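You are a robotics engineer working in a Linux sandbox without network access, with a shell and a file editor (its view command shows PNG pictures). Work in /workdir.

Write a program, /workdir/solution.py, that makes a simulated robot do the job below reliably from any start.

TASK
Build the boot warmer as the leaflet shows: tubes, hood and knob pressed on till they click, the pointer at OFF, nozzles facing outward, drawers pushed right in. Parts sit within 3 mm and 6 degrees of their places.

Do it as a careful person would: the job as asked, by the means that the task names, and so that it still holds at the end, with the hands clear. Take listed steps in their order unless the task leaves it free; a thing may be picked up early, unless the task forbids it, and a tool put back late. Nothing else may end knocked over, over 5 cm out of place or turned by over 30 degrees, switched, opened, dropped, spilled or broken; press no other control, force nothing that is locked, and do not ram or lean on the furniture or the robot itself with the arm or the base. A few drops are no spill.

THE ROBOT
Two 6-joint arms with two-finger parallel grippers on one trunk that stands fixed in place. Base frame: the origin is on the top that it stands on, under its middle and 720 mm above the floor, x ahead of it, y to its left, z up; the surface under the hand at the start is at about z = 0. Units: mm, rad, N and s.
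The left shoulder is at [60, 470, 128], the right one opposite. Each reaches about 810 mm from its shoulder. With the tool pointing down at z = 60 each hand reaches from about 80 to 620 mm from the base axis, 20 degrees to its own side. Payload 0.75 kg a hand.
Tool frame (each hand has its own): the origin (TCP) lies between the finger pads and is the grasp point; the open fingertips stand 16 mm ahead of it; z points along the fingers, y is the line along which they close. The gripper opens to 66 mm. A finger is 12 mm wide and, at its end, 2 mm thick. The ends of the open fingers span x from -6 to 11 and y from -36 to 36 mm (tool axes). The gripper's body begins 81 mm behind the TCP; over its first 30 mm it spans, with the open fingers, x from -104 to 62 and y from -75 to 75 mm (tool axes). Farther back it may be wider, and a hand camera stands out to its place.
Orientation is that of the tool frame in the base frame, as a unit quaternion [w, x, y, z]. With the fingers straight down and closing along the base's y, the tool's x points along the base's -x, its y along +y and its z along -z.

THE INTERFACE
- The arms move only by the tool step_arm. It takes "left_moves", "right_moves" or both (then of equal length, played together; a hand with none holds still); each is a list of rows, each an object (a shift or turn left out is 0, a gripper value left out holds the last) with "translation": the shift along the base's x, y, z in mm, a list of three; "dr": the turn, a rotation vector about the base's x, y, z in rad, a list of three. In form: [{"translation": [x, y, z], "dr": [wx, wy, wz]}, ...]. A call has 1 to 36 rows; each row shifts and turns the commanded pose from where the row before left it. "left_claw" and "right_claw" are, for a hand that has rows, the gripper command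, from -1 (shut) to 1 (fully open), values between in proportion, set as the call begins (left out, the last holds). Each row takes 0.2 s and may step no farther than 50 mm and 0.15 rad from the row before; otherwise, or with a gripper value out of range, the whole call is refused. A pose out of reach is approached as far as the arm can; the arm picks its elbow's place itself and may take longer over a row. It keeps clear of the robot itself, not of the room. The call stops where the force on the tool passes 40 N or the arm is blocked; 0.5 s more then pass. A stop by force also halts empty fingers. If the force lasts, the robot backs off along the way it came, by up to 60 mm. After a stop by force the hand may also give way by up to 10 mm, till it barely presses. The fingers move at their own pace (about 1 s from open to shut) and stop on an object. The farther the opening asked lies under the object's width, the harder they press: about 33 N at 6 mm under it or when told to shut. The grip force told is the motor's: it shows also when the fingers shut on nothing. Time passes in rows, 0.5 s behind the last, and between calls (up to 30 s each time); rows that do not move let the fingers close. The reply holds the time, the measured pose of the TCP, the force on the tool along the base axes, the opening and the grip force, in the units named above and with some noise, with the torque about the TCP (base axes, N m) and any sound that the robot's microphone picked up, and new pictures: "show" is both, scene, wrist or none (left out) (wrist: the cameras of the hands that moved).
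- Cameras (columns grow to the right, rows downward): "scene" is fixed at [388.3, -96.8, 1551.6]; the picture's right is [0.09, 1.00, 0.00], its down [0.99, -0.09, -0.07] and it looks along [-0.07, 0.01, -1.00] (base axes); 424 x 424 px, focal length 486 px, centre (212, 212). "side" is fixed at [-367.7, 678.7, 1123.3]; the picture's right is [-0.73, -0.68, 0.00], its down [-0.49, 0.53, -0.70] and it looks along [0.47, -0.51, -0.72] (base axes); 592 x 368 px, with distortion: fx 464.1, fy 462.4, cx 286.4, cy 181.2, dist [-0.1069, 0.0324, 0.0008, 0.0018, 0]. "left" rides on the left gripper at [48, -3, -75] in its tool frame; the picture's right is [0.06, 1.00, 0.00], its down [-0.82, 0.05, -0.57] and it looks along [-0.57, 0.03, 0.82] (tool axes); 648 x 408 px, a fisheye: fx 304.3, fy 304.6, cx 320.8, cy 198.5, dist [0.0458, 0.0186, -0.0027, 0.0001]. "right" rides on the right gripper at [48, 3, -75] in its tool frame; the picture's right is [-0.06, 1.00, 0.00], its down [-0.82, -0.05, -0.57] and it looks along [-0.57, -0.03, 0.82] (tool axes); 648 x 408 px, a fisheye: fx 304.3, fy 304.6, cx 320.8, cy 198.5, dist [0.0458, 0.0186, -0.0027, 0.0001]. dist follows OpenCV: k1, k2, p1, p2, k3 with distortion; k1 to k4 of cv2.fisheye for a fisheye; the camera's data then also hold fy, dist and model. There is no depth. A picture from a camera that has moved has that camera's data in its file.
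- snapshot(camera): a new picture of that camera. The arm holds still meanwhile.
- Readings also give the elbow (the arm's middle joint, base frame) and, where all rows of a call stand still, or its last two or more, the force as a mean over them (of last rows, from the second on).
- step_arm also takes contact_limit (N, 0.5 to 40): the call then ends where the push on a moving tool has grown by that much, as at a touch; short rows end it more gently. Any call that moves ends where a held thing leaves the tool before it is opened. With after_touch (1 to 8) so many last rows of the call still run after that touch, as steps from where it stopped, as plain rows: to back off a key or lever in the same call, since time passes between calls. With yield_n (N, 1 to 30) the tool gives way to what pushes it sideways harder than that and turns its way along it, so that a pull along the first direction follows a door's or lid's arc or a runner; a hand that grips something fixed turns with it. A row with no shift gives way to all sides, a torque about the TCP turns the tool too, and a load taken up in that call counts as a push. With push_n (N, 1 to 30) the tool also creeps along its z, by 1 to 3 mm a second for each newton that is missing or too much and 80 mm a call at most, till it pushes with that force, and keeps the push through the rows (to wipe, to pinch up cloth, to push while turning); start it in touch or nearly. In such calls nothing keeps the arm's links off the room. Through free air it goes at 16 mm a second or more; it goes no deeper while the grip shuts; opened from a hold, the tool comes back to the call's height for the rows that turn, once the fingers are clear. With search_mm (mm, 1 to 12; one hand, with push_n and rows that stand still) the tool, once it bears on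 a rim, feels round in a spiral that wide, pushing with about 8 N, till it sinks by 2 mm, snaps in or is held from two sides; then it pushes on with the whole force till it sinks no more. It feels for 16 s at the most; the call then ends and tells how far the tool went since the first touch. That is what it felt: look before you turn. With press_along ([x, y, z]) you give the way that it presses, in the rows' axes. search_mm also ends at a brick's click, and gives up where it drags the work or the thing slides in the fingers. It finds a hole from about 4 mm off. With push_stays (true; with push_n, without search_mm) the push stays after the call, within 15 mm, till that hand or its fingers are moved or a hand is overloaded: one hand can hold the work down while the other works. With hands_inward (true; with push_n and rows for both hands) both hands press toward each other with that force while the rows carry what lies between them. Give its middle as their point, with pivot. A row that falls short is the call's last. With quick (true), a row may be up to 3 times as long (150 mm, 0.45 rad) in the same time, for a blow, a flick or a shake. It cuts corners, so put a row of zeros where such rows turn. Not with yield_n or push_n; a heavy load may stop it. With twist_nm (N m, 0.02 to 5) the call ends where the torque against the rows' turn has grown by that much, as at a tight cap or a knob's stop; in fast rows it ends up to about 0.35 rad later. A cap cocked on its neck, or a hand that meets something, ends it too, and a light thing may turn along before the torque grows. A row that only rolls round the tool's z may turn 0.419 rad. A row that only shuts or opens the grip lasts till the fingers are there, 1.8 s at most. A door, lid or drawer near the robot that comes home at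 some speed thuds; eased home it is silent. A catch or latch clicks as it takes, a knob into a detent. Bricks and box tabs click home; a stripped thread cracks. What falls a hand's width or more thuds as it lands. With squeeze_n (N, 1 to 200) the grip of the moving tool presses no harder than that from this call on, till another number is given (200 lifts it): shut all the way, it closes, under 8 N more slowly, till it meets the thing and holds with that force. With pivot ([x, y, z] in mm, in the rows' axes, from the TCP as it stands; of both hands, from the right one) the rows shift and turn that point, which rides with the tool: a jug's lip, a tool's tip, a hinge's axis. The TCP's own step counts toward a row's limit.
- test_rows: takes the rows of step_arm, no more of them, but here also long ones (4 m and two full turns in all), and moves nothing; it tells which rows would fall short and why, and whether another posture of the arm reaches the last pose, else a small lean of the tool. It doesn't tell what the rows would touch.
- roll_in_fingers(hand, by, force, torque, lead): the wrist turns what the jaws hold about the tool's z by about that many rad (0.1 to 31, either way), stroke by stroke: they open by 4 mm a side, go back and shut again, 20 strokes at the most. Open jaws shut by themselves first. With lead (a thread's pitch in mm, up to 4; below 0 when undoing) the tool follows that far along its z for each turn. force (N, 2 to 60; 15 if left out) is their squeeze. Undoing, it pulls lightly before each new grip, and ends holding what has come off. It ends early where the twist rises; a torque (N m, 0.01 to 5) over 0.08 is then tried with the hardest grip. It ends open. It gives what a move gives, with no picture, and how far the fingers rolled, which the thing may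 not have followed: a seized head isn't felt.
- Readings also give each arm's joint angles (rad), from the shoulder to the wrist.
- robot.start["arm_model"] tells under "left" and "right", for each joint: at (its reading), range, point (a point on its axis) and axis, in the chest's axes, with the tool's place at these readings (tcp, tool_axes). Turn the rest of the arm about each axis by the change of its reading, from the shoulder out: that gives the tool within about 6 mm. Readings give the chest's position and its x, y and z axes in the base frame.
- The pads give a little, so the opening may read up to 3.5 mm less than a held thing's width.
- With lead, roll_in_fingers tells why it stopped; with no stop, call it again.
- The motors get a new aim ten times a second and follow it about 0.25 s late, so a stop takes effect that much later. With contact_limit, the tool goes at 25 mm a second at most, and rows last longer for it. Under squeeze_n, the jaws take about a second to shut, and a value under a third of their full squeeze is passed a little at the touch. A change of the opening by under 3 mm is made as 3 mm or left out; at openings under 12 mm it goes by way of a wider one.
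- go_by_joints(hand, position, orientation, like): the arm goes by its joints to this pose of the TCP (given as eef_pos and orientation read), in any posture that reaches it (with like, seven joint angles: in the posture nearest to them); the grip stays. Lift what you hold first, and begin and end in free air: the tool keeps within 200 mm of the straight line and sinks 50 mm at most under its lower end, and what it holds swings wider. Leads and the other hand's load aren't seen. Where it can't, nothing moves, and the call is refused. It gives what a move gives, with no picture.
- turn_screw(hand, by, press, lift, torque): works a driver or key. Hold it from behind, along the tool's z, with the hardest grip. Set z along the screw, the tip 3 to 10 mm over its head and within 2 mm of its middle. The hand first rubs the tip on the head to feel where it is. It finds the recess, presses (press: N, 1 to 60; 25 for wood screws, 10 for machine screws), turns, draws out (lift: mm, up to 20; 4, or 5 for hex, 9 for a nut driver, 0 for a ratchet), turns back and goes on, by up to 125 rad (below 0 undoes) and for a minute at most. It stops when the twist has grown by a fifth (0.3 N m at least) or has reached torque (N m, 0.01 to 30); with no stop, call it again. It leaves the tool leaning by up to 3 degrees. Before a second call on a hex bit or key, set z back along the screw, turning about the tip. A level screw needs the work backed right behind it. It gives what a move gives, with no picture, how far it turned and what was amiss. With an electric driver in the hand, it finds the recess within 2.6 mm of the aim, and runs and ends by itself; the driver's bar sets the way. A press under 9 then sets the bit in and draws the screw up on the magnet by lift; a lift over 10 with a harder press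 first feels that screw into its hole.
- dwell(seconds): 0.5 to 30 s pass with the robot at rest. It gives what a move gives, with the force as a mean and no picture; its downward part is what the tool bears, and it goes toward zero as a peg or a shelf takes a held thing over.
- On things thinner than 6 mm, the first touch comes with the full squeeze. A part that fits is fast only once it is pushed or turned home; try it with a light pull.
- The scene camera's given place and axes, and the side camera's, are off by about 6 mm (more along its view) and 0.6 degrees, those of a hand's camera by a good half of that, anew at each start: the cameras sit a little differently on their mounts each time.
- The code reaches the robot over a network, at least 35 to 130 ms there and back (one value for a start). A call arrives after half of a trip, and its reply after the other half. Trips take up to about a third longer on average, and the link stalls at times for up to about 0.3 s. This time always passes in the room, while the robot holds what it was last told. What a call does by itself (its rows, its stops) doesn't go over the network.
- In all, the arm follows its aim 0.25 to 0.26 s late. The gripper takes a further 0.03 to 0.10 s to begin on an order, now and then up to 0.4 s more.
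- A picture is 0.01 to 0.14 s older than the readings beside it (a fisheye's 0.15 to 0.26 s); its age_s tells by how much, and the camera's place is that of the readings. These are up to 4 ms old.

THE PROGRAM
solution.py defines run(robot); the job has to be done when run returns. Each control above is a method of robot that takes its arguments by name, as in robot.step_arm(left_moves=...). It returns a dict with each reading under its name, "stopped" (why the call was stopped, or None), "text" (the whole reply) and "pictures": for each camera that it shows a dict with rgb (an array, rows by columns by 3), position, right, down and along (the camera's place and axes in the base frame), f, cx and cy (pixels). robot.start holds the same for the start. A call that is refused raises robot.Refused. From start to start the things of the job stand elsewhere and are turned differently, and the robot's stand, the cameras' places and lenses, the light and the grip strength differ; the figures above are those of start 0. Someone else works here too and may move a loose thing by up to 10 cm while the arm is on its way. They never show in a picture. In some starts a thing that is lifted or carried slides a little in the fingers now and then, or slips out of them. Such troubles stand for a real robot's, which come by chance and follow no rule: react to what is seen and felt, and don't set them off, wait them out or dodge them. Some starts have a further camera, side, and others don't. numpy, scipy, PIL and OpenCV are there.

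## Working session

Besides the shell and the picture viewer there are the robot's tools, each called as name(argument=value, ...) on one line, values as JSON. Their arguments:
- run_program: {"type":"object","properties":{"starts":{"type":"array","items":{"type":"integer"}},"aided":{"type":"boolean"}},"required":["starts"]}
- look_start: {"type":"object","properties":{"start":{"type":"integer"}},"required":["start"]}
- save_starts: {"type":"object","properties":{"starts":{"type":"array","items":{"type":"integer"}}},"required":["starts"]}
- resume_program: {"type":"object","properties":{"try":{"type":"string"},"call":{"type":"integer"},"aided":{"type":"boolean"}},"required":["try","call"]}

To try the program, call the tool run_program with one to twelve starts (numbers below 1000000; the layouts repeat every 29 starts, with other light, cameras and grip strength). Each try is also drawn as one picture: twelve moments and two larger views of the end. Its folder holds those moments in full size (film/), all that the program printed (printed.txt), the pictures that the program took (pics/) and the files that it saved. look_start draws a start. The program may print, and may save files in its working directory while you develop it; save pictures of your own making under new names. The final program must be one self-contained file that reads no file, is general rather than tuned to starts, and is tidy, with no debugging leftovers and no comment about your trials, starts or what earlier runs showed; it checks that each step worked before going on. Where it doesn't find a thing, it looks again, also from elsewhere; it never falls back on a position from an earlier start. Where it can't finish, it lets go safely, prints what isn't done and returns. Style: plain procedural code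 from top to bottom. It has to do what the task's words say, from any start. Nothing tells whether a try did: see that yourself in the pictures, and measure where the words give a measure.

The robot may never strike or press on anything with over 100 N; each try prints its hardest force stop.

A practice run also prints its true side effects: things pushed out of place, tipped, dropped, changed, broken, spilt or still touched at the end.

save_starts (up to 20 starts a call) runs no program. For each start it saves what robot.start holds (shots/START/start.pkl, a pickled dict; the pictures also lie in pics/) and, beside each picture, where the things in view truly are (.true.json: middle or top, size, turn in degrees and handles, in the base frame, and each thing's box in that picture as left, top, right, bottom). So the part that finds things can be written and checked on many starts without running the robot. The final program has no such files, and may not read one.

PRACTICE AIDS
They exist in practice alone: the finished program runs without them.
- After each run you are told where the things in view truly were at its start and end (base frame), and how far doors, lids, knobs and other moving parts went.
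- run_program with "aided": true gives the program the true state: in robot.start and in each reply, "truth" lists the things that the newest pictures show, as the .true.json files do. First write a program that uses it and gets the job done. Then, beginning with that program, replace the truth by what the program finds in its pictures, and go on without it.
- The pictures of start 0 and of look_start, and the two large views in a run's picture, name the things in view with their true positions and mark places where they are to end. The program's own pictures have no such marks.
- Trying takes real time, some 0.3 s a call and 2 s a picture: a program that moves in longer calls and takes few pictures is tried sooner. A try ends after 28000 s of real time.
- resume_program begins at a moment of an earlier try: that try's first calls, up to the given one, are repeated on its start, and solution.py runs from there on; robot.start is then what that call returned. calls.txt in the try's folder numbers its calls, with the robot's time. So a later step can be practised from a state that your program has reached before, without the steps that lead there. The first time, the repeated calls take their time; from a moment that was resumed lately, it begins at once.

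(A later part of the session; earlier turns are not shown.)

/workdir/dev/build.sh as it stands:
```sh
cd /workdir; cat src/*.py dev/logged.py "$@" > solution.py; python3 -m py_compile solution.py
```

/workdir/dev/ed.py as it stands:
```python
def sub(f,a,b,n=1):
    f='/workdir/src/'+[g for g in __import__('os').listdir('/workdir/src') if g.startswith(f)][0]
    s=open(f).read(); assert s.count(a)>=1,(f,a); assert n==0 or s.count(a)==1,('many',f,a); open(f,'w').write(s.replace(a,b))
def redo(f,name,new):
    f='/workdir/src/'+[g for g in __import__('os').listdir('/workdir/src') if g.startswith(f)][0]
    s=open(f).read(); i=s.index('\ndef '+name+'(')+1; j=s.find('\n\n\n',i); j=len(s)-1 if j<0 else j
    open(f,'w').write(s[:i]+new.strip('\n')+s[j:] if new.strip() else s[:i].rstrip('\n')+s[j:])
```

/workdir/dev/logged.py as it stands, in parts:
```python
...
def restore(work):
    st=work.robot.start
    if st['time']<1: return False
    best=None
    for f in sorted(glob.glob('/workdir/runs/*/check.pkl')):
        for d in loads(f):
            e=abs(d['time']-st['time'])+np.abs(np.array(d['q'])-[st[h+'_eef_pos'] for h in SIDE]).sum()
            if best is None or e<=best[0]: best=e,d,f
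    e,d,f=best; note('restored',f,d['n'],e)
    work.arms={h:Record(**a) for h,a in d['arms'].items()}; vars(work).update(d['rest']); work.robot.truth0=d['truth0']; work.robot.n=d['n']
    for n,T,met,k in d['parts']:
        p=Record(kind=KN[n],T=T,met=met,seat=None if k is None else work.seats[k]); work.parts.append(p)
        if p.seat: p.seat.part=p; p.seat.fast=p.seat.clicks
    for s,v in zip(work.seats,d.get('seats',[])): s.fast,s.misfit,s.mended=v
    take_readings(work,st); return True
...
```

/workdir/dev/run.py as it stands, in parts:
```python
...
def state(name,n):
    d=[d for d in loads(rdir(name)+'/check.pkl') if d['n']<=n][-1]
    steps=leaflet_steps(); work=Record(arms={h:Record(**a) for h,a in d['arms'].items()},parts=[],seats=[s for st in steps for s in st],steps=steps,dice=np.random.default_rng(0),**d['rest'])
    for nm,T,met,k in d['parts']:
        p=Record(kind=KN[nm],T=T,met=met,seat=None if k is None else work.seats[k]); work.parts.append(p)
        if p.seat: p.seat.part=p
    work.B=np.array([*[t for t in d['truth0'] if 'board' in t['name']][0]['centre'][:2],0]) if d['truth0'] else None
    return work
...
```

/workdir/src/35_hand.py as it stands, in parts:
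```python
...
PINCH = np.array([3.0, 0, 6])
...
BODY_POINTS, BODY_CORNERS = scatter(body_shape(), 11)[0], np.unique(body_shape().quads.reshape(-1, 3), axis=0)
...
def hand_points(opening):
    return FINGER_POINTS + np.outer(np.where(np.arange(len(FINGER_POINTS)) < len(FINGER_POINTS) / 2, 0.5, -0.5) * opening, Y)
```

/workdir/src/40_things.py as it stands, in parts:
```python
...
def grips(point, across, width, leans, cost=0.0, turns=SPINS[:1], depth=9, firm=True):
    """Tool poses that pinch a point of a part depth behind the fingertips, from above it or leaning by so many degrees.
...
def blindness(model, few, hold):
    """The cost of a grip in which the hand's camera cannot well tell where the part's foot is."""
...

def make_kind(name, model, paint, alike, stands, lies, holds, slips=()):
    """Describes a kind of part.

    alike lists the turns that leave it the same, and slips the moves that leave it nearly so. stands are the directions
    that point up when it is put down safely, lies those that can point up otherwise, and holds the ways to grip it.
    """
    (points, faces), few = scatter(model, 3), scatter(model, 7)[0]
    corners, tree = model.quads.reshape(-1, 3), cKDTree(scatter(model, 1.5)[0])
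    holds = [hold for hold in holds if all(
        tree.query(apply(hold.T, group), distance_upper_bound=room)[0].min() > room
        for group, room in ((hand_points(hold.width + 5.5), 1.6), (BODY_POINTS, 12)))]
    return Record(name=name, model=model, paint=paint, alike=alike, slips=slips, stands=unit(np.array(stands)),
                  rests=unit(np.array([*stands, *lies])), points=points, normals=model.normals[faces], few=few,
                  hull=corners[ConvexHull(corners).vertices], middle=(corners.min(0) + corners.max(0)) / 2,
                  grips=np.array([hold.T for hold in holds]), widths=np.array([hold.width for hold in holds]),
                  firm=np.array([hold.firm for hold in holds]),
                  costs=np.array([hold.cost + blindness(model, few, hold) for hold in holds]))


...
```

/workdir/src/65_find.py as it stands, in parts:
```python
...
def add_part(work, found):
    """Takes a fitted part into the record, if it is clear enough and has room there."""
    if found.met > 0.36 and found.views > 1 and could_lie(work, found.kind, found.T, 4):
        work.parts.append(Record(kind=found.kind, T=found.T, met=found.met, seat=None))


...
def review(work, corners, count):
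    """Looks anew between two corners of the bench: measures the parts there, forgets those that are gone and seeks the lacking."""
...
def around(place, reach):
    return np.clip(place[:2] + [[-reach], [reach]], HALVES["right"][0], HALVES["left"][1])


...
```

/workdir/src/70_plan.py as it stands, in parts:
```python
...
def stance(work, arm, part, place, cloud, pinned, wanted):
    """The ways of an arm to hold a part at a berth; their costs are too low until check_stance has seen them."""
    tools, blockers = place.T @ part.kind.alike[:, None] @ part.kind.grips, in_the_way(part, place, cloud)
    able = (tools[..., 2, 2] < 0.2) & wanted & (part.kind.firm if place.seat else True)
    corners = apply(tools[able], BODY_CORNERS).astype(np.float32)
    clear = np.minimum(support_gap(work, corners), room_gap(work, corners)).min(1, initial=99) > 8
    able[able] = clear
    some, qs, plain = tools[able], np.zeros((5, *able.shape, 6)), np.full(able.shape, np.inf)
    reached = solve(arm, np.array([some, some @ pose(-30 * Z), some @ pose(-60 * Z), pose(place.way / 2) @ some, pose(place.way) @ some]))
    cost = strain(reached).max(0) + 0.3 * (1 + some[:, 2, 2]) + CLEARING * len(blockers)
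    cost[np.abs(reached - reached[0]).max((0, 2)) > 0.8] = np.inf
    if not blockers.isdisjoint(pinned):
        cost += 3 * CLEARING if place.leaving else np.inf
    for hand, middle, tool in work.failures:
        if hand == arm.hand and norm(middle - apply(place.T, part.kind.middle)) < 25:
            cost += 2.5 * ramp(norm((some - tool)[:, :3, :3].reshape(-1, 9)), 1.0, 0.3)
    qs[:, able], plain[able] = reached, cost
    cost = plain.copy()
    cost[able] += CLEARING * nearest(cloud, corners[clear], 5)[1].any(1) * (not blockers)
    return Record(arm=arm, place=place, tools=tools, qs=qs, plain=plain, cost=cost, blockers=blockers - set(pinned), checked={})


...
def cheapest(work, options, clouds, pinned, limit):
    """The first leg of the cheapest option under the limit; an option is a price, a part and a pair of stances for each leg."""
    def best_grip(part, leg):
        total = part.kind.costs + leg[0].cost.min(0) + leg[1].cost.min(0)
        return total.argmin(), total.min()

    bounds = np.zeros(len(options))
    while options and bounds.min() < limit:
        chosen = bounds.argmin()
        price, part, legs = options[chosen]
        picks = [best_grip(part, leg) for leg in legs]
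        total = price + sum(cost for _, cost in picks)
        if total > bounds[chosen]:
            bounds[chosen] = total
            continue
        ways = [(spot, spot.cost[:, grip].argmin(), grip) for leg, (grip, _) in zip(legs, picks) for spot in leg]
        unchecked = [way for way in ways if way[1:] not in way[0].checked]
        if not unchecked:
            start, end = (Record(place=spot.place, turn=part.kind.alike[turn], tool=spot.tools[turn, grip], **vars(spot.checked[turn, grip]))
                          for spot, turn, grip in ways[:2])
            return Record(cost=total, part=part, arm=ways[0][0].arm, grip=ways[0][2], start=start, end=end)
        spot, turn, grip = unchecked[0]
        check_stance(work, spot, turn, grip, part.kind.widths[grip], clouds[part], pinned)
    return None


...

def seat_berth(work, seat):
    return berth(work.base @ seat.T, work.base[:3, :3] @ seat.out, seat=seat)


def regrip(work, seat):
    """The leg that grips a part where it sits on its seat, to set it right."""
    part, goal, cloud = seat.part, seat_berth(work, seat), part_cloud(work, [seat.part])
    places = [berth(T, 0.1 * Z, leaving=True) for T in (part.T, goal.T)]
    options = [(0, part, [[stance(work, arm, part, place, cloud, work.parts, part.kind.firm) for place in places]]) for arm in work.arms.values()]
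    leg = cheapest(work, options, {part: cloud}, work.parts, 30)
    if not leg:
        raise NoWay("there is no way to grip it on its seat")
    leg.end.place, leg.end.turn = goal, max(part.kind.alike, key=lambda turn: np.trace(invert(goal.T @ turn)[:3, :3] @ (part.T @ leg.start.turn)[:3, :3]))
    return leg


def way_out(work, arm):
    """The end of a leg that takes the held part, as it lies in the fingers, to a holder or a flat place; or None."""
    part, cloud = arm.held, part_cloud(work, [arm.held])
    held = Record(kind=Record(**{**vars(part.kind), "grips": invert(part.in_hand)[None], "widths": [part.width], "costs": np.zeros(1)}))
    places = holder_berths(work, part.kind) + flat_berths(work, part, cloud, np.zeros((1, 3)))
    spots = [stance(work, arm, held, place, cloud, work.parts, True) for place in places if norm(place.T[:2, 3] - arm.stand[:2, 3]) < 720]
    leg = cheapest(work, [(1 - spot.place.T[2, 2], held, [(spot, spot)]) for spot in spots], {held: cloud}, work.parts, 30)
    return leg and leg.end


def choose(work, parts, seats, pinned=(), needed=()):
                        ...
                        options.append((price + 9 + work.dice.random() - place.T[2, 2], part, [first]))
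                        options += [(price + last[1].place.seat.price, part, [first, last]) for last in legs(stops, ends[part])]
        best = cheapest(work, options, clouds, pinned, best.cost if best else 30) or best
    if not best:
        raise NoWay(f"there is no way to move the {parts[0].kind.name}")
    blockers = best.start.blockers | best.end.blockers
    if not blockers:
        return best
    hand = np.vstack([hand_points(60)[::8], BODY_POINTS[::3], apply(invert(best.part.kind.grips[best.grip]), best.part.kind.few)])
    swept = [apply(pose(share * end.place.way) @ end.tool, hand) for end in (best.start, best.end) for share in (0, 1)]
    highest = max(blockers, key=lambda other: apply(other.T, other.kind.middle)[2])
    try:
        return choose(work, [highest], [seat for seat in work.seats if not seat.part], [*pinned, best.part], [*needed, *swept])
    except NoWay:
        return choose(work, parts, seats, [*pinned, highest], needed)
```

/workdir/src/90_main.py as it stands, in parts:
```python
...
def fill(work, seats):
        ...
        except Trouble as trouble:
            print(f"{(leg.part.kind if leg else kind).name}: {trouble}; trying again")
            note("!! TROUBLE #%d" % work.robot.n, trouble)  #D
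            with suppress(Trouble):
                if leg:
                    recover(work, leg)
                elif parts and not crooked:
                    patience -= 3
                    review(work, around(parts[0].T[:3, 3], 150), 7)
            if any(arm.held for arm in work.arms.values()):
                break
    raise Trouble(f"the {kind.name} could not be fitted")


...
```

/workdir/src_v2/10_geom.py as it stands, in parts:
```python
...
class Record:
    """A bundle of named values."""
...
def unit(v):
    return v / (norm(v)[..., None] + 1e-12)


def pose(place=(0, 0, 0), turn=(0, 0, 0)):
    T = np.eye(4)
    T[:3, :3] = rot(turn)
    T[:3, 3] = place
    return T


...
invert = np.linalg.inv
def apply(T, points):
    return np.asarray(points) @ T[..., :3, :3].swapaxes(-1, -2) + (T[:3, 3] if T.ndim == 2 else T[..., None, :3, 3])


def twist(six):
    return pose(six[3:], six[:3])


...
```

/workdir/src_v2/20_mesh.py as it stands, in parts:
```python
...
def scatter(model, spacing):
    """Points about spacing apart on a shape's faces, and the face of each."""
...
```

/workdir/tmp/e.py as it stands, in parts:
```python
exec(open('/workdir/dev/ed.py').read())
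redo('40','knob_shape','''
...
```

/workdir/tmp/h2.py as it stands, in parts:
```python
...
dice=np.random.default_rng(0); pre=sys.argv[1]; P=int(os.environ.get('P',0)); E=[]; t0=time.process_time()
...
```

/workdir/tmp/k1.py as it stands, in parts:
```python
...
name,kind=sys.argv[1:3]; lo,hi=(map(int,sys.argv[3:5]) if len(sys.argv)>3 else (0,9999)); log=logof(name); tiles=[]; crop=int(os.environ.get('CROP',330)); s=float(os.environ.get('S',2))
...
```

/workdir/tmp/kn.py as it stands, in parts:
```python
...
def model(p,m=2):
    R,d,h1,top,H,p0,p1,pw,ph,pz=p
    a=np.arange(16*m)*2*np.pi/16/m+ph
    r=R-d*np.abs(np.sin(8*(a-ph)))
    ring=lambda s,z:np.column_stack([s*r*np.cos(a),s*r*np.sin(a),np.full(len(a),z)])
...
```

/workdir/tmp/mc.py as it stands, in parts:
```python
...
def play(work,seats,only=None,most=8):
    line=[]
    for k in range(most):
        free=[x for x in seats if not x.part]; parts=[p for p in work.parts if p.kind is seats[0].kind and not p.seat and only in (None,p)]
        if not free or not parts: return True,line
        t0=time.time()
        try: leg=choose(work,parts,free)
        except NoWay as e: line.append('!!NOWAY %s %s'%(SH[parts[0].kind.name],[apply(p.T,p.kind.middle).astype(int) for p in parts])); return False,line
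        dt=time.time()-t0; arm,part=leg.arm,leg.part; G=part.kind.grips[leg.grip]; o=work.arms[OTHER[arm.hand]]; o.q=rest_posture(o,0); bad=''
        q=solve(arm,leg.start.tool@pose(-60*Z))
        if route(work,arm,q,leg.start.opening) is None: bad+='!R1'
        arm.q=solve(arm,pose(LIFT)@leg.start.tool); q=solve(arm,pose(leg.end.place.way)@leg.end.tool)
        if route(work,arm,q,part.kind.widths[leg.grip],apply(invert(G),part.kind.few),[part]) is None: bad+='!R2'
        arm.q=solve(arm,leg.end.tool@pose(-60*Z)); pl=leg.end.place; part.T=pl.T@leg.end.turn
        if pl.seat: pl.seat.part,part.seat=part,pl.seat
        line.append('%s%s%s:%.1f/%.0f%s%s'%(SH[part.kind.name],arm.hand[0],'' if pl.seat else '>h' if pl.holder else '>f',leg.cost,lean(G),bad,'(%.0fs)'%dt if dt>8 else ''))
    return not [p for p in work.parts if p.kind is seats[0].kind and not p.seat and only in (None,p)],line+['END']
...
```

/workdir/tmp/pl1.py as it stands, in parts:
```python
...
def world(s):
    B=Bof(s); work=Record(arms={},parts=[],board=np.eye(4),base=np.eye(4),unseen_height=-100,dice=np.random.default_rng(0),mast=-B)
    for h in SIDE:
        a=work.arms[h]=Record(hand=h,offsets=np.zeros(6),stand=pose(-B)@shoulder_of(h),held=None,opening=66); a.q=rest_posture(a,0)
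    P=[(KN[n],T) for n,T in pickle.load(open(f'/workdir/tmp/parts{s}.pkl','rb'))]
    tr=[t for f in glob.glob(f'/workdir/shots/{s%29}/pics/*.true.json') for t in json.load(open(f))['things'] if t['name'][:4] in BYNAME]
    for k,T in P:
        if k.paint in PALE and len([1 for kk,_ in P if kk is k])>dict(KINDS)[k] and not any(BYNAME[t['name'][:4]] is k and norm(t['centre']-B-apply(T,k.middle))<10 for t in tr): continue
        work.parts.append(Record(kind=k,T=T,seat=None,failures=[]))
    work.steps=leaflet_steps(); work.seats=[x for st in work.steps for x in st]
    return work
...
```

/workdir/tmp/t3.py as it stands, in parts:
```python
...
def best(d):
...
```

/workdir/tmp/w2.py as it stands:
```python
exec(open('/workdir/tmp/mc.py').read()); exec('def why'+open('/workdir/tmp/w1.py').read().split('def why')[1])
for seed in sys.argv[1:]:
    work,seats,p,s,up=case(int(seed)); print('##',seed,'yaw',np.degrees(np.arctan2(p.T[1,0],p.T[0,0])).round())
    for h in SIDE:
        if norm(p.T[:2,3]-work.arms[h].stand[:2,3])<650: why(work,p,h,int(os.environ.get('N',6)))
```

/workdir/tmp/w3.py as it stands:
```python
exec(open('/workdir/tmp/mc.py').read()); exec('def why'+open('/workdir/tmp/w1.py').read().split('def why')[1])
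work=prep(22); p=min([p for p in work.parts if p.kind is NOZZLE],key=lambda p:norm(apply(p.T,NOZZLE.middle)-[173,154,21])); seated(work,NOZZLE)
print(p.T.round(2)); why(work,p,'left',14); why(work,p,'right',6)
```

```bash
cd /workdir && rm -rf src_v3 && cp -r src src_v3 && cat > tmp/e1.py <<'EOF'
exec(open('/workdir/dev/ed.py').read())
redo('40','make_kind','''
def is_clear(skin, grip, width):
    """Whether the hand, a little open in this grip, keeps off the points of a part's skin."""
    return all(skin.query(apply(grip, group), distance_upper_bound=room)[0].min() > room
               for group, room in ((hand_points(width + 5.5), 1.6), (BODY_POINTS, 12)))


def hold_table(holds):
    return Record(grips=np.array([hold.T for hold in holds]), widths=np.array([hold.width for hold in holds]),
                  firm=np.array([hold.firm for hold in holds]), costs=np.array([hold.cost for hold in holds]), rows=holds)


def make_kind(name, model, paint, alike, stands, lies, holds, slips=()):
    """Describes a kind of part.

    alike lists the turns that leave it the same, and slips the moves that leave it nearly so. stands are the directions
    that point up when it is put down safely, lies those that can point up otherwise, and holds the ways to grip it.
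    """
    (points, faces), few = scatter(model, 3), scatter(model, 7)[0]
    corners, skin = model.quads.reshape(-1, 3), cKDTree(scatter(model, 1.5)[0])
    holds = [hold for hold in holds if is_clear(skin, hold.T, hold.width)]
    for hold in holds:
        hold.cost += blindness(model, few, hold)
    return Record(name=name, model=model, paint=paint, alike=alike, slips=slips, stands=unit(np.array(stands)),
                  rests=unit(np.array([*stands, *lies])), points=points, normals=model.normals[faces], few=few, skin=skin,
                  hull=corners[ConvexHull(corners).vertices], middle=(corners.min(0) + corners.max(0)) / 2, holds=hold_table(holds))
''')
sub('65','T=found.T, met=found.met, seat=None))','T=found.T, met=found.met, seat=None, holds=found.kind.holds))')
sub('70','part.kind.alike[:, None] @ part.kind.grips','part.kind.alike[:, None] @ part.holds.grips')
sub('70','(part.kind.firm if place.seat','(part.holds.firm if place.seat')
sub('70','part.kind.costs +','part.holds.costs +')
sub('70','part.kind.widths[grip]','part.holds.widths[grip]')
sub('70','work.parts, part.kind.firm)','work.parts, part.holds.firm)')
sub('70','''held = Record(kind=Record(**{**vars(part.kind), "grips": invert(part.in_hand)[None], "widths": [part.width], "costs": np.zeros(1)}))''',
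 '''held = Record(kind=part.kind, holds=hold_table([Record(T=invert(part.in_hand), width=part.width, firm=False, cost=0)]))''')
sub('70','best.part.kind.grips[best.grip]','best.part.holds.grips[best.grip]')
sub('80','part.kind.grips[leg.grip]','part.holds.grips[leg.grip]',0)
sub('80','part.kind.widths[leg.grip]','part.holds.widths[leg.grip]')
sub('70','''def seat_berth(''','''def vary_holds(work, part):
    """Adds holds to the usual ones that lie a little askew, and so may get a part out of a tight place."""
    usual = part.kind.holds
    downward = np.flatnonzero((part.T @ part.kind.alike[:, None] @ usual.grips)[..., 2, 2].min(0) < 0.2)
    askew = [Record(T=hold.T @ pose(PINCH) @ twist(work.dice.uniform(-1, 1, 6) * [0.09, 0.14, 0.12, 2, 0, 2]) @ pose(-PINCH),
                    width=hold.width, firm=False, cost=hold.cost + 1)
             for hold in work.dice.choice(np.array(usual.rows)[downward], 1500 // len(part.kind.alike))]
    part.holds = hold_table(usual.rows + [hold for hold in askew if is_clear(part.kind.skin, hold.T, hold.width)])


def seat_berth(''')
sub('90','''                    review(work, around(parts[0].T[:3, 3], 150), 7)
''','''                    review(work, around(parts[0].T[:3, 3], 150), 7)
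                    for part in parts:
                        vary_holds(work, part)
''')
EOF
python3 tmp/e1.py
sed -i 's/p=Record(kind=KN\[n\],T=T,met=met,/p=Record(kind=KN[n],holds=KN[n].holds,T=T,met=met,/' dev/logged.py
sed -i 's/p=Record(kind=KN\[nm\],T=T,met=met,/p=Record(kind=KN[nm],holds=KN[nm].holds,T=T,met=met,/' dev/run.py
sed -i 's/Record(kind=k,T=T,seat=None,/Record(kind=k,holds=k.holds,T=T,seat=None,/; s/part.kind.grips/part.holds.grips/g; s/part.kind.widths/part.holds.widths/g' tmp/pl1.py tmp/mc.py
python3 - <<'EOF'
s=open('/workdir/tmp/mc.py').read()
s=s.replace("        except NoWay as e: line.append('!!NOWAY","        except NoWay as e:\n            if line.count('vary')<3:\n                line.append('vary'); [vary_holds(work,p) for p in parts]; continue\n            line.append('!!NOWAY").replace("most=8","most=11")
open('/workdir/tmp/mc.py','w').write(s)
EOF
grep -n "kind.grips\|kind.widths\|kind.costs\|kind.firm" src/*.py dev/*.py tmp/w1.py tmp/w2.py tmp/w3.py tmp/k1.py tmp/h2.py | cut -c1-150
export OMP_NUM_THREADS=1 OPENBLAS_NUM_THREADS=1; time MODE=lay python3 tmp/mc.py 22
```

```text
dev/e5.py:37:    a,b=plan.ends; G=kind.grips[plan.grip]; say('==',kind.name,'call',work.robot.n,'cost %.2f'%plan.cost,'%.1fs'%(time.time()-t0),G[:3,3]
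tmp/w1.py:7:      for g,G in enumerate(kind.grips):
tmp/w1.py:10:        q=solve(arm,np.array([T,T@pose(-30*Z),T@pose(-60*Z),pose(LIFT)@T])); w=min(kind.widths[g]+13,66); f=apply(T,hand_points(w)); b=ap
tmp/w1.py:14:        if sp.cost[t,g]<np.inf: check_stance(work,sp,t,g,kind.widths[g],cloud,())
tmp/w1.py:15:        rows.append((-min(v[:6])+min(strain(q).max(),20),'%d %s lean %.0f tz%s ty%s strain %.1f fs/fr/bs/br/guard/fix/loose %s q%s cost %
22 23s Dr:0.2/15 Cl>f:3.0/0 Dl:0.3/15 Cr:0.6/15 Cl:1.1/38 Hl:0.4/38 Kr:0.3/0 Lr:0.5/15 Ll:3.9/90 Sr:1.0/65 Nl>h:2.5/7 Sl:2.9/90 Nl:0.0/15 Nr:0.0/15 Nr:3.7/75 vary Nl>f:12.9/107 Nl:3.0/79
real	0m31.461s
user	0m31.192s
sys	0m0.208s
```

```bash
cd /workdir && sh dev/build.sh && export OMP_NUM_THREADS=1 OPENBLAS_NUM_THREADS=1 && (MODE=mc nohup python3 tmp/mc.py 0 280 > tmp/mc2.txt 2>&1 &)
```

```text
(no output)
```

run_program(starts=[43,44,45,46,47,48,49,50], aided=true)

```text
start 43: the program ran to its end; ended at 1333 s after 695 calls; force stops 0; side effects: none; picture: runs/021_start43/film.png
truly, at the start (base frame, mm): orange nozzle middle [453.0, 187.0, 30.0], turned 161.0 degrees; orange nozzle middle [337.0, -169.0, 24.0], turned 46.0 degrees; orange nozzle middle [486.0, 314.0, 25.0], turned -18.0 degrees; orange nozzle middle [439.0, -270.0, 49.0], turned 0.0 degrees; white filter cartridge middle [380.0, 290.0, 31.0], turned -81.0 degrees; blue drip drawer middle [175.0, 221.0, 18.0], turned -90.0 degrees; white filter cartridge middle [237.0, -308.0, 31.0], turned -82.0 degrees; blue drip drawer middle [259.0, -177.0, 22.0], turned 140.0 degrees; long air tube middle [450.0, 410.0, 89.0], turned -90.0 degrees; long air tube middle [463.0, -414.0, 22.0], turned -64.0 degrees; short air tube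 middle [336.0, 344.0, 27.0], turned -66.0 degrees; short air tube middle [293.0, -416.0, 22.0], turned -11.0 degrees; grey filter hood middle [266.0, 425.0, 25.0], turned -99.0 degrees; red timer knob middle [150.0, -213.0, 9.0], turned 43.0 degrees; boot warmer base middle [345.0, 25.0, 49.0], turned -90.0 degrees; beige work board middle [345.0, 25.0, 14.0], turned -90.0 degrees
truly, at the end (base frame, mm): orange nozzle middle [388.0, 139.0, 241.0], turned 91.0 degrees; orange nozzle middle [302.0, 139.0, 181.0], turned 91.0 degrees; orange nozzle middle [388.0, -83.0, 241.0], turned -89.0 degrees; orange nozzle middle [303.0, -82.0, 181.0], turned -87.0 degrees; white filter cartridge middle [349.0, 28.0, 81.0], turned -90.0 degrees; blue drip drawer middle [346.0, 137.0, 29.0], turned 90.0 degrees; white filter cartridge middle [386.0, 28.0, 81.0], turned 90.0 degrees; blue drip drawer middle [346.0, -81.0, 29.0], turned -90.0 degrees; long air tube middle [389.0, 123.0, 141.0], turned -79.0 degrees; long air tube middle [388.0, -67.0, 141.0], turned 148.0 degrees; short air tube middle [302.0, -67.0, 111.0], turned 131.0 degrees; short air tube middle [303.0, 123.0, 111.0], turned -132.0 degrees; grey filter hood middle [367.0, 28.0, 95.0], turned 90.0 degrees; red timer knob middle [299.0, 28.0, 88.0], turned -89.0 degrees; leaflet middle [619.0, -360.0, 133.0], turned -90.0 degrees; leaflet middle [619.0, 410.0, 133.0], turned -90.0 degrees
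nozzle: stopped in row 31 (left hand): the held thing left the tool; the commanded pose is now the measured one; trying again

start 44: the program ran to its end; ended at 1411 s after 749 calls; force stops 0; side effects: none; picture: runs/021_start44/film.png
truly, at the start (base frame, mm): orange nozzle middle [439.0, 240.0, 49.0], turned 0.0 degrees; orange nozzle middle [379.0, -156.0, 24.0], turned -4.0 degrees; orange nozzle middle [388.0, 290.0, 24.0], turned -80.0 degrees; orange nozzle middle [500.0, -287.0, 21.0], turned 138.0 degrees; white filter cartridge middle [330.0, 357.0, 31.0], turned 1.0 degrees; blue drip drawer middle [190.0, 229.0, 20.0], turned 114.0 degrees; white filter cartridge middle [228.0, -441.0, 22.0], turned 118.0 degrees; blue drip drawer middle [196.0, -165.0, 22.0], turned -99.0 degrees; long air tube middle [453.0, 482.0, 17.0], turned 59.0 degrees; long air tube middle [425.0, -398.0, 25.0], turned -103.0 degrees; short air tube middle [311.0, 451.0, 24.0], turned 9.0 degrees; short air tube middle [292.0, -348.0, 27.0], turned 105.0 degrees; grey filter hood middle [240.0, 375.0, 25.0], turned 0.0 degrees; red timer knob middle [212.0, -306.0, 18.0], turned -3.0 degrees; boot warmer base middle [345.0, 25.0, 49.0], turned -90.0 degrees; beige work board middle [345.0, 25.0, 14.0], turned -90.0 degrees
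truly, at the end (base frame, mm): orange nozzle middle [303.0, 134.0, 181.0], turned 91.0 degrees; orange nozzle middle [389.0, -87.0, 241.0], turned -87.0 degrees; orange nozzle middle [304.0, -87.0, 181.0], turned -87.0 degrees; orange nozzle middle [389.0, 135.0, 241.0], turned 90.0 degrees; white filter cartridge middle [349.0, 24.0, 81.0], turned -90.0 degrees; blue drip drawer middle [346.0, 133.0, 29.0], turned 90.0 degrees; white filter cartridge middle [386.0, 24.0, 81.0], turned -90.0 degrees; blue drip drawer middle [345.0, -85.0, 29.0], turned -90.0 degrees; long air tube middle [389.0, 119.0, 141.0], turned 167.0 degrees; long air tube middle [389.0, -71.0, 141.0], turned -82.0 degrees; short air tube middle [303.0, 119.0, 111.0], turned 89.0 degrees; short air tube middle [303.0, -71.0, 111.0], turned -34.0 degrees; grey filter hood middle [368.0, 24.0, 95.0], turned -90.0 degrees; red timer knob middle [300.0, 24.0, 88.0], turned -90.0 degrees; leaflet middle [616.0, -333.0, 133.0], turned -92.0 degrees; leaflet middle [619.0, 410.0, 133.0], turned -90.0 degrees
nozzle: there is no way to move the nozzle; trying again

start 45: the program ran to its end; ended at 1435 s after 382 calls; force stops 0; side effects: none; picture: runs/021_start45/film.png
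truly, at the start (base frame, mm): orange nozzle middle [503.0, 147.0, 21.0], turned -132.0 degrees; orange nozzle middle [486.0, -229.0, 20.0], turned -94.0 degrees; orange nozzle middle [439.0, 270.0, 49.0], turned 0.0 degrees; orange nozzle middle [485.0, -359.0, 21.0], turned 19.0 degrees; white filter cartridge middle [526.0, 84.0, 10.0], turned 33.0 degrees; blue drip drawer middle [220.0, 205.0, 22.0], turned -114.0 degrees; white filter cartridge middle [238.0, -422.0, 31.0], turned 166.0 degrees; blue drip drawer middle [254.0, -238.0, 22.0], turned -172.0 degrees; long air tube middle [396.0, 494.0, 17.0], turned -4.0 degrees; long air tube middle [450.0, -410.0, 89.0], turned -90.0 degrees; short air tube middle [323.0, 336.0, 27.0], turned -38.0 degrees; short air tube middle [343.0, -487.0, 18.0], turned -123.0 degrees; grey filter hood middle [196.0, 338.0, 24.0], turned -41.0 degrees; red timer knob middle [156.0, -343.0, 9.0], turned 106.0 degrees; boot warmer base middle [345.0, -25.0, 49.0], turned -90.0 degrees; beige work board middle [345.0, -25.0, 14.0], turned -90.0 degrees
truly, at the end (base frame, mm): orange nozzle middle [503.0, 147.0, 21.0], turned -132.0 degrees; orange nozzle middle [486.0, -229.0, 20.0], turned -94.0 degrees; orange nozzle middle [439.0, 270.0, 49.0], turned 0.0 degrees; orange nozzle middle [485.0, -359.0, 21.0], turned 19.0 degrees; white filter cartridge middle [526.0, 84.0, 10.0], turned 33.0 degrees; blue drip drawer middle [346.0, 84.0, 29.0], turned 90.0 degrees; white filter cartridge middle [348.0, -25.0, 81.0], turned -90.0 degrees; blue drip drawer middle [346.0, -134.0, 29.0], turned -90.0 degrees; long air tube middle [396.0, 494.0, 17.0], turned -4.0 degrees; long air tube middle [450.0, -410.0, 89.0],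 turned -90.0 degrees; short air tube middle [323.0, 336.0, 27.0], turned -38.0 degrees; short air tube middle [343.0, -487.0, 18.0], turned -123.0 degrees; grey filter hood middle [196.0, 338.0, 24.0], turned -41.0 degrees; red timer knob middle [156.0, -343.0, 9.0], turned 106.0 degrees; leaflet middle [619.0, 360.0, 133.0], turned -90.0 degrees; leaflet middle [619.0, -410.0, 133.0], turned -90.0 degrees
drawer: it is not where it was; trying again
cartridge: it is not where it was; trying again
cartridge: it is not where it was; trying again
cartridge: it is not where it was; trying again
cartridge: there is no way to move the cartridge; trying again
the cartridge could not be fitted
not done: a cartridge is not fitted
not done: a hood is not fitted
not done: a knob is not fitted
not done: a long tube is not fitted
not done: a long tube is not fitted
not done: a short tube is not fitted
not done: a short tube is not fitted
not done: a nozzle is not fitted
not done: a nozzle is not fitted
not done: a nozzle is not fitted
not done: a nozzle is not fitted

start 46: the program ran to its end; ended at 943 s after 367 calls; force stops 0; side effects: none; picture: runs/021_start46/film.png
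truly, at the start (base frame, mm): orange nozzle middle [389.0, 240.0, 49.0], turned 0.0 degrees; orange nozzle middle [322.0, -183.0, 24.0], turned 39.0 degrees; orange nozzle middle [436.0, 306.0, 21.0], turned 13.0 degrees; orange nozzle middle [406.0, -278.0, 26.0], turned -85.0 degrees; white filter cartridge middle [134.0, 341.0, 27.0], turned 154.0 degrees; blue drip drawer middle [190.0, 263.0, 22.0], turned 127.0 degrees; white filter cartridge middle [88.0, -330.0, 22.0], turned -39.0 degrees; blue drip drawer middle [140.0, -150.0, 21.0], turned -154.0 degrees; long air tube middle [400.0, 410.0, 89.0], turned -90.0 degrees; long air tube middle [400.0, -360.0, 89.0], turned -90.0 degrees; short air tube middle [309.0, 461.0, 23.0], turned 103.0 degrees; short air tube middle [272.0, -365.0, 27.0], turned 23.0 degrees; grey filter hood middle [231.0, 435.0, 25.0], turned 160.0 degrees; red timer knob middle [229.0, -297.0, 18.0], turned 61.0 degrees; boot warmer base middle [295.0, 25.0, 49.0], turned -90.0 degrees; beige work board middle [295.0, 25.0, 14.0], turned -90.0 degrees
truly, at the end (base frame, mm): orange nozzle middle [389.0, 240.0, 49.0], turned 0.0 degrees; orange nozzle middle [348.0, -483.0, 15.0], turned -120.0 degrees; orange nozzle middle [436.0, 306.0, 21.0], turned 13.0 degrees; orange nozzle middle [406.0, -278.0, 26.0], turned -85.0 degrees; white filter cartridge middle [298.0, 24.0, 81.0], turned -90.0 degrees; blue drip drawer middle [295.0, 134.0, 29.0], turned 89.0 degrees; white filter cartridge middle [336.0, 25.0, 81.0], turned 90.0 degrees; blue drip drawer middle [295.0, -84.0, 29.0], turned -90.0 degrees; long air tube middle [400.0, 410.0, 89.0], turned -90.0 degrees; long air tube middle [400.0, -360.0, 89.0], turned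 -90.0 degrees; short air tube middle [309.0, 461.0, 23.0], turned 103.0 degrees; short air tube middle [272.0, -365.0, 27.0], turned 23.0 degrees; grey filter hood middle [255.0, 304.0, 38.0], turned -138.0 degrees; red timer knob middle [229.0, -297.0, 18.0], turned 61.0 degrees; leaflet middle [569.0, 410.0, 133.0], turned -90.0 degrees; leaflet middle [569.0, -360.0, 133.0], turned -90.0 degrees
hood: the fingers do not get round it; trying again
hood: the fingers do not get round it; trying again
hood: the fingers do not get round it; trying again
hood: the fingers do not get round it; trying again
hood: stopped in row 11 (left hand): the held thing left the tool; the commanded pose is now the measured one; trying again
hood: there is no way to move the hood; trying again
hood: there is no way to move the hood; trying again
hood: there is no way to move the hood; trying again
the hood could not be fitted
not done: a hood is not fitted
not done: a knob is not fitted
not done: a long tube is not fitted
not done: a long tube is not fitted
not done: a short tube is not fitted
not done: a short tube is not fitted
not done: a nozzle is not fitted
not done: a nozzle is not fitted
not done: a nozzle is not fitted
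not done: a nozzle is not fitted

start 47: the program ran to its end; ended at 1230 s after 670 calls; force stops 0; side effects: none; picture: runs/021_start47/film.png
truly, at the start (base frame, mm): orange nozzle middle [439.0, 140.0, 49.0], turned 0.0 degrees; orange nozzle middle [357.0, -363.0, 30.0], turned 176.0 degrees; orange nozzle middle [439.0, 220.0, 49.0], turned 0.0 degrees; orange nozzle middle [410.0, -415.0, 24.0], turned 113.0 degrees; white filter cartridge middle [355.0, 375.0, 10.0], turned 1.0 degrees; blue drip drawer middle [295.0, 155.0, 22.0], turned -4.0 degrees; white filter cartridge middle [395.0, -539.0, 22.0], turned -66.0 degrees; blue drip drawer middle [188.0, -279.0, 20.0], turned 38.0 degrees; long air tube middle [450.0, 310.0, 89.0], turned -90.0 degrees; long air tube middle [475.0, -493.0, 25.0], turned -180.0 degrees; short air tube middle [349.0, 252.0, 27.0], turned -150.0 degrees; short air tube middle [342.0, -472.0, 26.0], turned -5.0 degrees; grey filter hood middle [236.0, 348.0, 23.0], turned 77.0 degrees; red timer knob middle [240.0, -420.0, 18.0], turned -125.0 degrees; boot warmer base middle [345.0, -75.0, 49.0], turned -90.0 degrees; leaflet middle [619.0, 310.0, 133.0], turned -90.0 degrees
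truly, at the end (base frame, mm): orange nozzle middle [302.0, -185.0, 181.0], turned -91.0 degrees; orange nozzle middle [388.0, -185.0, 241.0], turned -90.0 degrees; orange nozzle middle [302.0, 36.0, 181.0], turned 91.0 degrees; orange nozzle middle [389.0, 37.0, 241.0], turned 89.0 degrees; white filter cartridge middle [387.0, -75.0, 81.0], turned -90.0 degrees; blue drip drawer middle [346.0, 35.0, 29.0], turned 90.0 degrees; white filter cartridge middle [349.0, -75.0, 81.0], turned 90.0 degrees; blue drip drawer middle [346.0, -184.0, 29.0], turned -90.0 degrees; long air tube middle [388.0, 21.0, 141.0], turned -136.0 degrees; long air tube middle [388.0, -169.0, 141.0], turned 158.0 degrees; short air tube middle [302.0, -169.0, 111.0], turned 153.0 degrees; short air tube middle [302.0, 21.0, 111.0], turned -166.0 degrees; grey filter hood middle [367.0, -74.0, 95.0], turned -90.0 degrees; red timer knob middle [299.0, -74.0, 88.0], turned -90.0 degrees; leaflet middle [619.0, 310.0, 133.0], turned -90.0 degrees; leaflet middle [619.0, -460.0, 133.0], turned -90.0 degrees

start 48: the program ran to its end; ended at 1336 s after 680 calls; force stops 0; side effects: none; picture: runs/021_start48/film.png
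truly, at the start (base frame, mm): orange nozzle middle [370.0, 295.0, 24.0], turned 144.0 degrees; orange nozzle middle [456.0, -174.0, 30.0], turned -153.0 degrees; orange nozzle middle [455.0, 307.0, 24.0], turned -145.0 degrees; orange nozzle middle [439.0, -320.0, 49.0], turned 0.0 degrees; white filter cartridge middle [251.0, 283.0, 31.0], turned 12.0 degrees; blue drip drawer middle [167.0, 183.0, 18.0], turned -70.0 degrees; white filter cartridge middle [300.0, -498.0, 22.0], turned -161.0 degrees; blue drip drawer middle [192.0, -194.0, 21.0], turned -60.0 degrees; long air tube middle [450.0, 360.0, 89.0], turned -91.0 degrees; long air tube middle [450.0, -410.0, 89.0], turned -90.0 degrees; short air tube middle [306.0, 455.0, 18.0], turned 87.0 degrees; short air tube middle [385.0, -457.0, 24.0], turned -133.0 degrees; grey filter hood middle [202.0, 372.0, 21.0], turned -29.0 degrees; red timer knob middle [201.0, -365.0, 18.0], turned 42.0 degrees; boot warmer base middle [345.0, -25.0, 49.0], turned -90.0 degrees; beige work board middle [345.0, -25.0, 14.0], turned -90.0 degrees
truly, at the end (base frame, mm): orange nozzle middle [388.0, 88.0, 241.0], turned 91.0 degrees; orange nozzle middle [387.0, -134.0, 241.0], turned -90.0 degrees; orange nozzle middle [301.0, 88.0, 181.0], turned 92.0 degrees; orange nozzle middle [302.0, -134.0, 181.0], turned -90.0 degrees; white filter cartridge middle [385.0, -23.0, 81.0], turned 90.0 degrees; blue drip drawer middle [345.0, 86.0, 29.0], turned 90.0 degrees; white filter cartridge middle [348.0, -23.0, 81.0], turned -90.0 degrees; blue drip drawer middle [345.0, -132.0, 29.0], turned -90.0 degrees; long air tube middle [387.0, 72.0, 141.0], turned -126.0 degrees; long air tube middle [388.0, -118.0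, 141.0], turned 12.0 degrees; short air tube middle [301.0, 72.0, 111.0], turned -14.0 degrees; short air tube middle [302.0, -118.0, 111.0], turned 174.0 degrees; grey filter hood middle [367.0, -23.0, 95.0], turned 91.0 degrees; red timer knob middle [299.0, -23.0, 88.0], turned -90.0 degrees; leaflet middle [608.0, -391.0, 133.0], turned -89.0 degrees; leaflet middle [619.0, 360.0, 133.0], turned -90.0 degrees
hood: there is no way to move the hood; trying again

start 49: the program ran to its end; ended at 1417 s after 734 calls; force stops 0; side effects: none; picture: runs/021_start49/film.png
truly, at the start (base frame, mm): orange nozzle middle [439.0, 190.0, 49.0], turned 0.0 degrees; orange nozzle middle [371.0, -227.0, 24.0], turned -37.0 degrees; orange nozzle middle [431.0, 295.0, 24.0], turned -125.0 degrees; orange nozzle middle [499.0, -267.0, 20.0], turned 142.0 degrees; white filter cartridge middle [338.0, 250.0, 31.0], turned -157.0 degrees; blue drip drawer middle [200.0, 121.0, 22.0], turned 73.0 degrees; white filter cartridge middle [327.0, -263.0, 31.0], turned 179.0 degrees; blue drip drawer middle [245.0, -239.0, 22.0], turned -90.0 degrees; long air tube middle [379.0, 436.0, 18.0], turned 89.0 degrees; long air tube middle [437.0, -468.0, 22.0], turned -67.0 degrees; short air tube middle [297.0, 347.0, 27.0], turned -36.0 degrees; short air tube middle [306.0, -481.0, 20.0], turned 164.0 degrees; grey filter hood middle [203.0, 346.0, 25.0], turned -71.0 degrees; red timer knob middle [255.0, -339.0, 18.0], turned 127.0 degrees; boot warmer base middle [345.0, -25.0, 49.0], turned -90.0 degrees; beige work board middle [345.0, -25.0, 14.0], turned -90.0 degrees
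truly, at the end (base frame, mm): orange nozzle middle [302.0, 85.0, 181.0], turned 91.0 degrees; orange nozzle middle [303.0, -136.0, 181.0], turned -90.0 degrees; orange nozzle middle [388.0, 86.0, 241.0], turned 90.0 degrees; orange nozzle middle [388.0, -136.0, 241.0], turned -91.0 degrees; white filter cartridge middle [387.0, -25.0, 81.0], turned -90.0 degrees; blue drip drawer middle [346.0, 84.0, 29.0], turned 90.0 degrees; white filter cartridge middle [349.0, -25.0, 81.0], turned 90.0 degrees; blue drip drawer middle [346.0, -134.0, 29.0], turned -90.0 degrees; long air tube middle [388.0, 70.0, 141.0], turned -166.0 degrees; long air tube middle [388.0, -120.0, 141.0], turned -164.0 degrees; short air tube middle [302.0, 70.0, 111.0], turned 152.0 degrees; short air tube middle [302.0, -120.0, 111.0], turned -99.0 degrees; grey filter hood middle [367.0, -25.0, 95.0], turned 90.0 degrees; red timer knob middle [299.0, -25.0, 88.0], turned -90.0 degrees; leaflet middle [619.0, 360.0, 133.0], turned -90.0 degrees; leaflet middle [620.0, -410.0, 133.0], turned -90.0 degrees
drawer: it has slipped too far in the fingers; trying again
nozzle: stopped in row 8 (right hand): the held thing left the tool; the commanded pose is now the measured one; trying again

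start 50: the program ran to its end; ended at 1222 s after 626 calls; force stops 0; side effects: none; picture: runs/021_start50/film.png
truly, at the start (base frame, mm): orange nozzle middle [389.0, 240.0, 49.0], turned 0.0 degrees; orange nozzle middle [301.0, -148.0, 24.0], turned -7.0 degrees; orange nozzle middle [389.0, 320.0, 49.0], turned 0.0 degrees; orange nozzle middle [389.0, -270.0, 49.0], turned 0.0 degrees; white filter cartridge middle [419.0, 92.0, 31.0], turned 47.0 degrees; blue drip drawer middle [56.0, 256.0, 13.0], turned 101.0 degrees; white filter cartridge middle [227.0, -348.0, 31.0], turned 49.0 degrees; blue drip drawer middle [143.0, -166.0, 21.0], turned -125.0 degrees; long air tube middle [330.0, 546.0, 17.0], turned -7.0 degrees; long air tube middle [387.0, -458.0, 18.0], turned 103.0 degrees; short air tube middle [271.0, 434.0, 26.0], turned 178.0 degrees; short air tube middle [251.0, -429.0, 18.0], turned -58.0 degrees; grey filter hood middle [230.0, 364.0, 25.0], turned -93.0 degrees; red timer knob middle [142.0, -310.0, 15.0], turned -149.0 degrees; boot warmer base middle [295.0, 25.0, 49.0], turned -90.0 degrees; beige work board middle [295.0, 25.0, 14.0], turned -90.0 degrees
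truly, at the end (base frame, mm): orange nozzle middle [337.0, 136.0, 241.0], turned 92.0 degrees; orange nozzle middle [338.0, -86.0, 241.0], turned -90.0 degrees; orange nozzle middle [253.0, 136.0, 181.0], turned 90.0 degrees; orange nozzle middle [253.0, -85.0, 181.0], turned -90.0 degrees; blue drip drawer middle [295.0, -84.0, 29.0], turned -90.0 degrees; white filter cartridge middle [336.0, 25.0, 81.0], turned -90.0 degrees; blue drip drawer middle [296.0, 134.0, 29.0], turned 90.0 degrees; long air tube middle [338.0, 120.0, 141.0], turned -147.0 degrees; long air tube middle [338.0, -70.0, 141.0], turned 102.0 degrees; short air tube middle [252.0, 120.0, 111.0], turned 144.0 degrees; short air tube middle [252.0, -70.0, 111.0], turned -159.0 degrees; grey filter hood middle [317.0, 25.0, 95.0], turned 90.0 degrees; red timer knob middle [249.0, 25.0, 88.0], turned -90.0 degrees; leaflet middle [569.0, -360.0, 133.0], turned -90.0 degrees; leaflet middle [569.0, 410.0, 133.0], turned -90.0 degrees
```

```bash
cd /workdir && grep -c ok tmp/mc2.txt; grep BAD tmp/mc2.txt | cut -c1-200; cat tmp/seg.sh; grep -n "==\|!!" runs/021_start45/out.txt | cut -c1-170;  grep -n "==\|!!" runs/021_start46/out.txt | cut -c1-170
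```

```text
275
BAD 55 lay 26 C [-181 -372   22] [0. 0. 1.] 19s vary vary vary !!NOWAY C [array([-181, -372,   22])]
BAD 93 lay 25 K [-232 -366   14] [1. 0. 0.] 15s vary vary vary !!NOWAY K [array([-232, -366,   14])]
BAD 275 lay 5 K [ -35 -367   23] [1. 0. 0.] 8s vary vary vary !!NOWAY K [array([ -35, -367,   23])]
# usage: seg.sh RUN from to : log lines between call numbers
awk -v a=$2 -v b=$3 '/^== #/{n=substr($2,2)+0} n>=a&&n<=b' /workdir/runs/$1*/out.txt | grep -v "${SKIP:-feed\|  spot}" | cut -c1-${W:-165}
38:== #51 t=267 drawer left cost 0.2 grip 1 from [-125.6  230.3   21.7] to seat [ -0.  108.6  17.2]
72:== #98 t=332 drawer right cost 0.2 grip 1 from [ -91.6 -213.2   21.6] to seat [  -0.  -108.9   17.2]
74:!! TROUBLE #100 it is not where it was
80:== #109 t=372 drawer right cost 0.2 grip 1 from [ -74.5 -273.2   21.8] to seat [  -0.  -108.9   17.2]
112:== #154 t=445 cartridge right cost 0.7 grip 129 from [-107.1 -397.7   31. ] to seat [ 3.2 -0.2 59. ]
132:== #188 t=494 cartridge left cost 4.5 grip 86 from [115.4 -43.1  35.6] to flat [-212.  152.    0.]
134:!! TROUBLE #191 it is not where it was
217:== #310 t=1089 cartridge left cost 1.6 grip 131 from [ 53.2 136.9 102.7] to seat [41.  -0.3 59. ]
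219:!! TROUBLE #312 it is not where it was
249:== #347 t=1269 cartridge left cost 5.1 grip 21 from [156.2  38.7  21.6] to flat [-212.  152.    0.]
251:!! TROUBLE #349 it is not where it was
267:!! TROUBLE #374 there is no way to move the cartridge
273:!! GAVE UP the cartridge could not be fitted
26:== #39 t=187 drawer left cost 1.1 grip 2 from [-105.6  238.6   21.8] to seat [  0.  108.7  17.2]
62:== #91 t=293 nozzle right cost 7.1 grip 172 from [  26.4 -208.9   23.6] to flat [  40.9 -483.7   16.5]
73:== #118 t=351 drawer right cost 0.2 grip 1 from [-155.2 -174.6   20.2] to seat [   0.2 -111.    17.2]
106:== #164 t=418 cartridge left cost 1.0 grip 27 from [-161.1  316.4   26.9] to seat [ 3.3 -1.7 59. ]
126:== #199 t=467 cartridge right cost 1.8 grip 132 from [-206.9 -355.3   22.1] to seat [40.9 -0.7 59. ]
148:== #231 t=519 hood left cost 1.0 grip 83 from [-64.2 410.3  24.7] to seat [21.4 -0.6 79. ]
151:!! TROUBLE #240 the fingers do not get round it
156:== #253 t=578 hood left cost 1.0 grip 82 from [-64.1 410.7  24.9] to seat [21.8 -1.  79. ]
159:!! TROUBLE #262 the fingers do not get round it
164:== #275 t=630 hood left cost 1.9 grip 89 from [-64.2 410.5  24.7] to seat [21.8 -1.1 79. ]
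167:!! TROUBLE #285 the fingers do not get round it
172:== #297 t=691 hood left cost 3.4 grip 83 from [-64.  410.5  24.8] to seat [22.4 -1.6 79. ]
175:!! TROUBLE #307 the fingers do not get round it
180:== #320 t=756 hood left cost 3.5 grip 82 from [-64.1 410.3  24.6] to seat [22.4 -1.6 79. ]
187:!! TROUBLE #335 stopped in row 11 (left hand): the held thing left the tool; the commanded pose is now the measured one
192:!! TROUBLE #344 there is no way to move the hood
197:!! TROUBLE #351 there is no way to move the hood
202:!! TROUBLE #359 there is no way to move the hood
207:!! GAVE UP the hood could not be fitted
```

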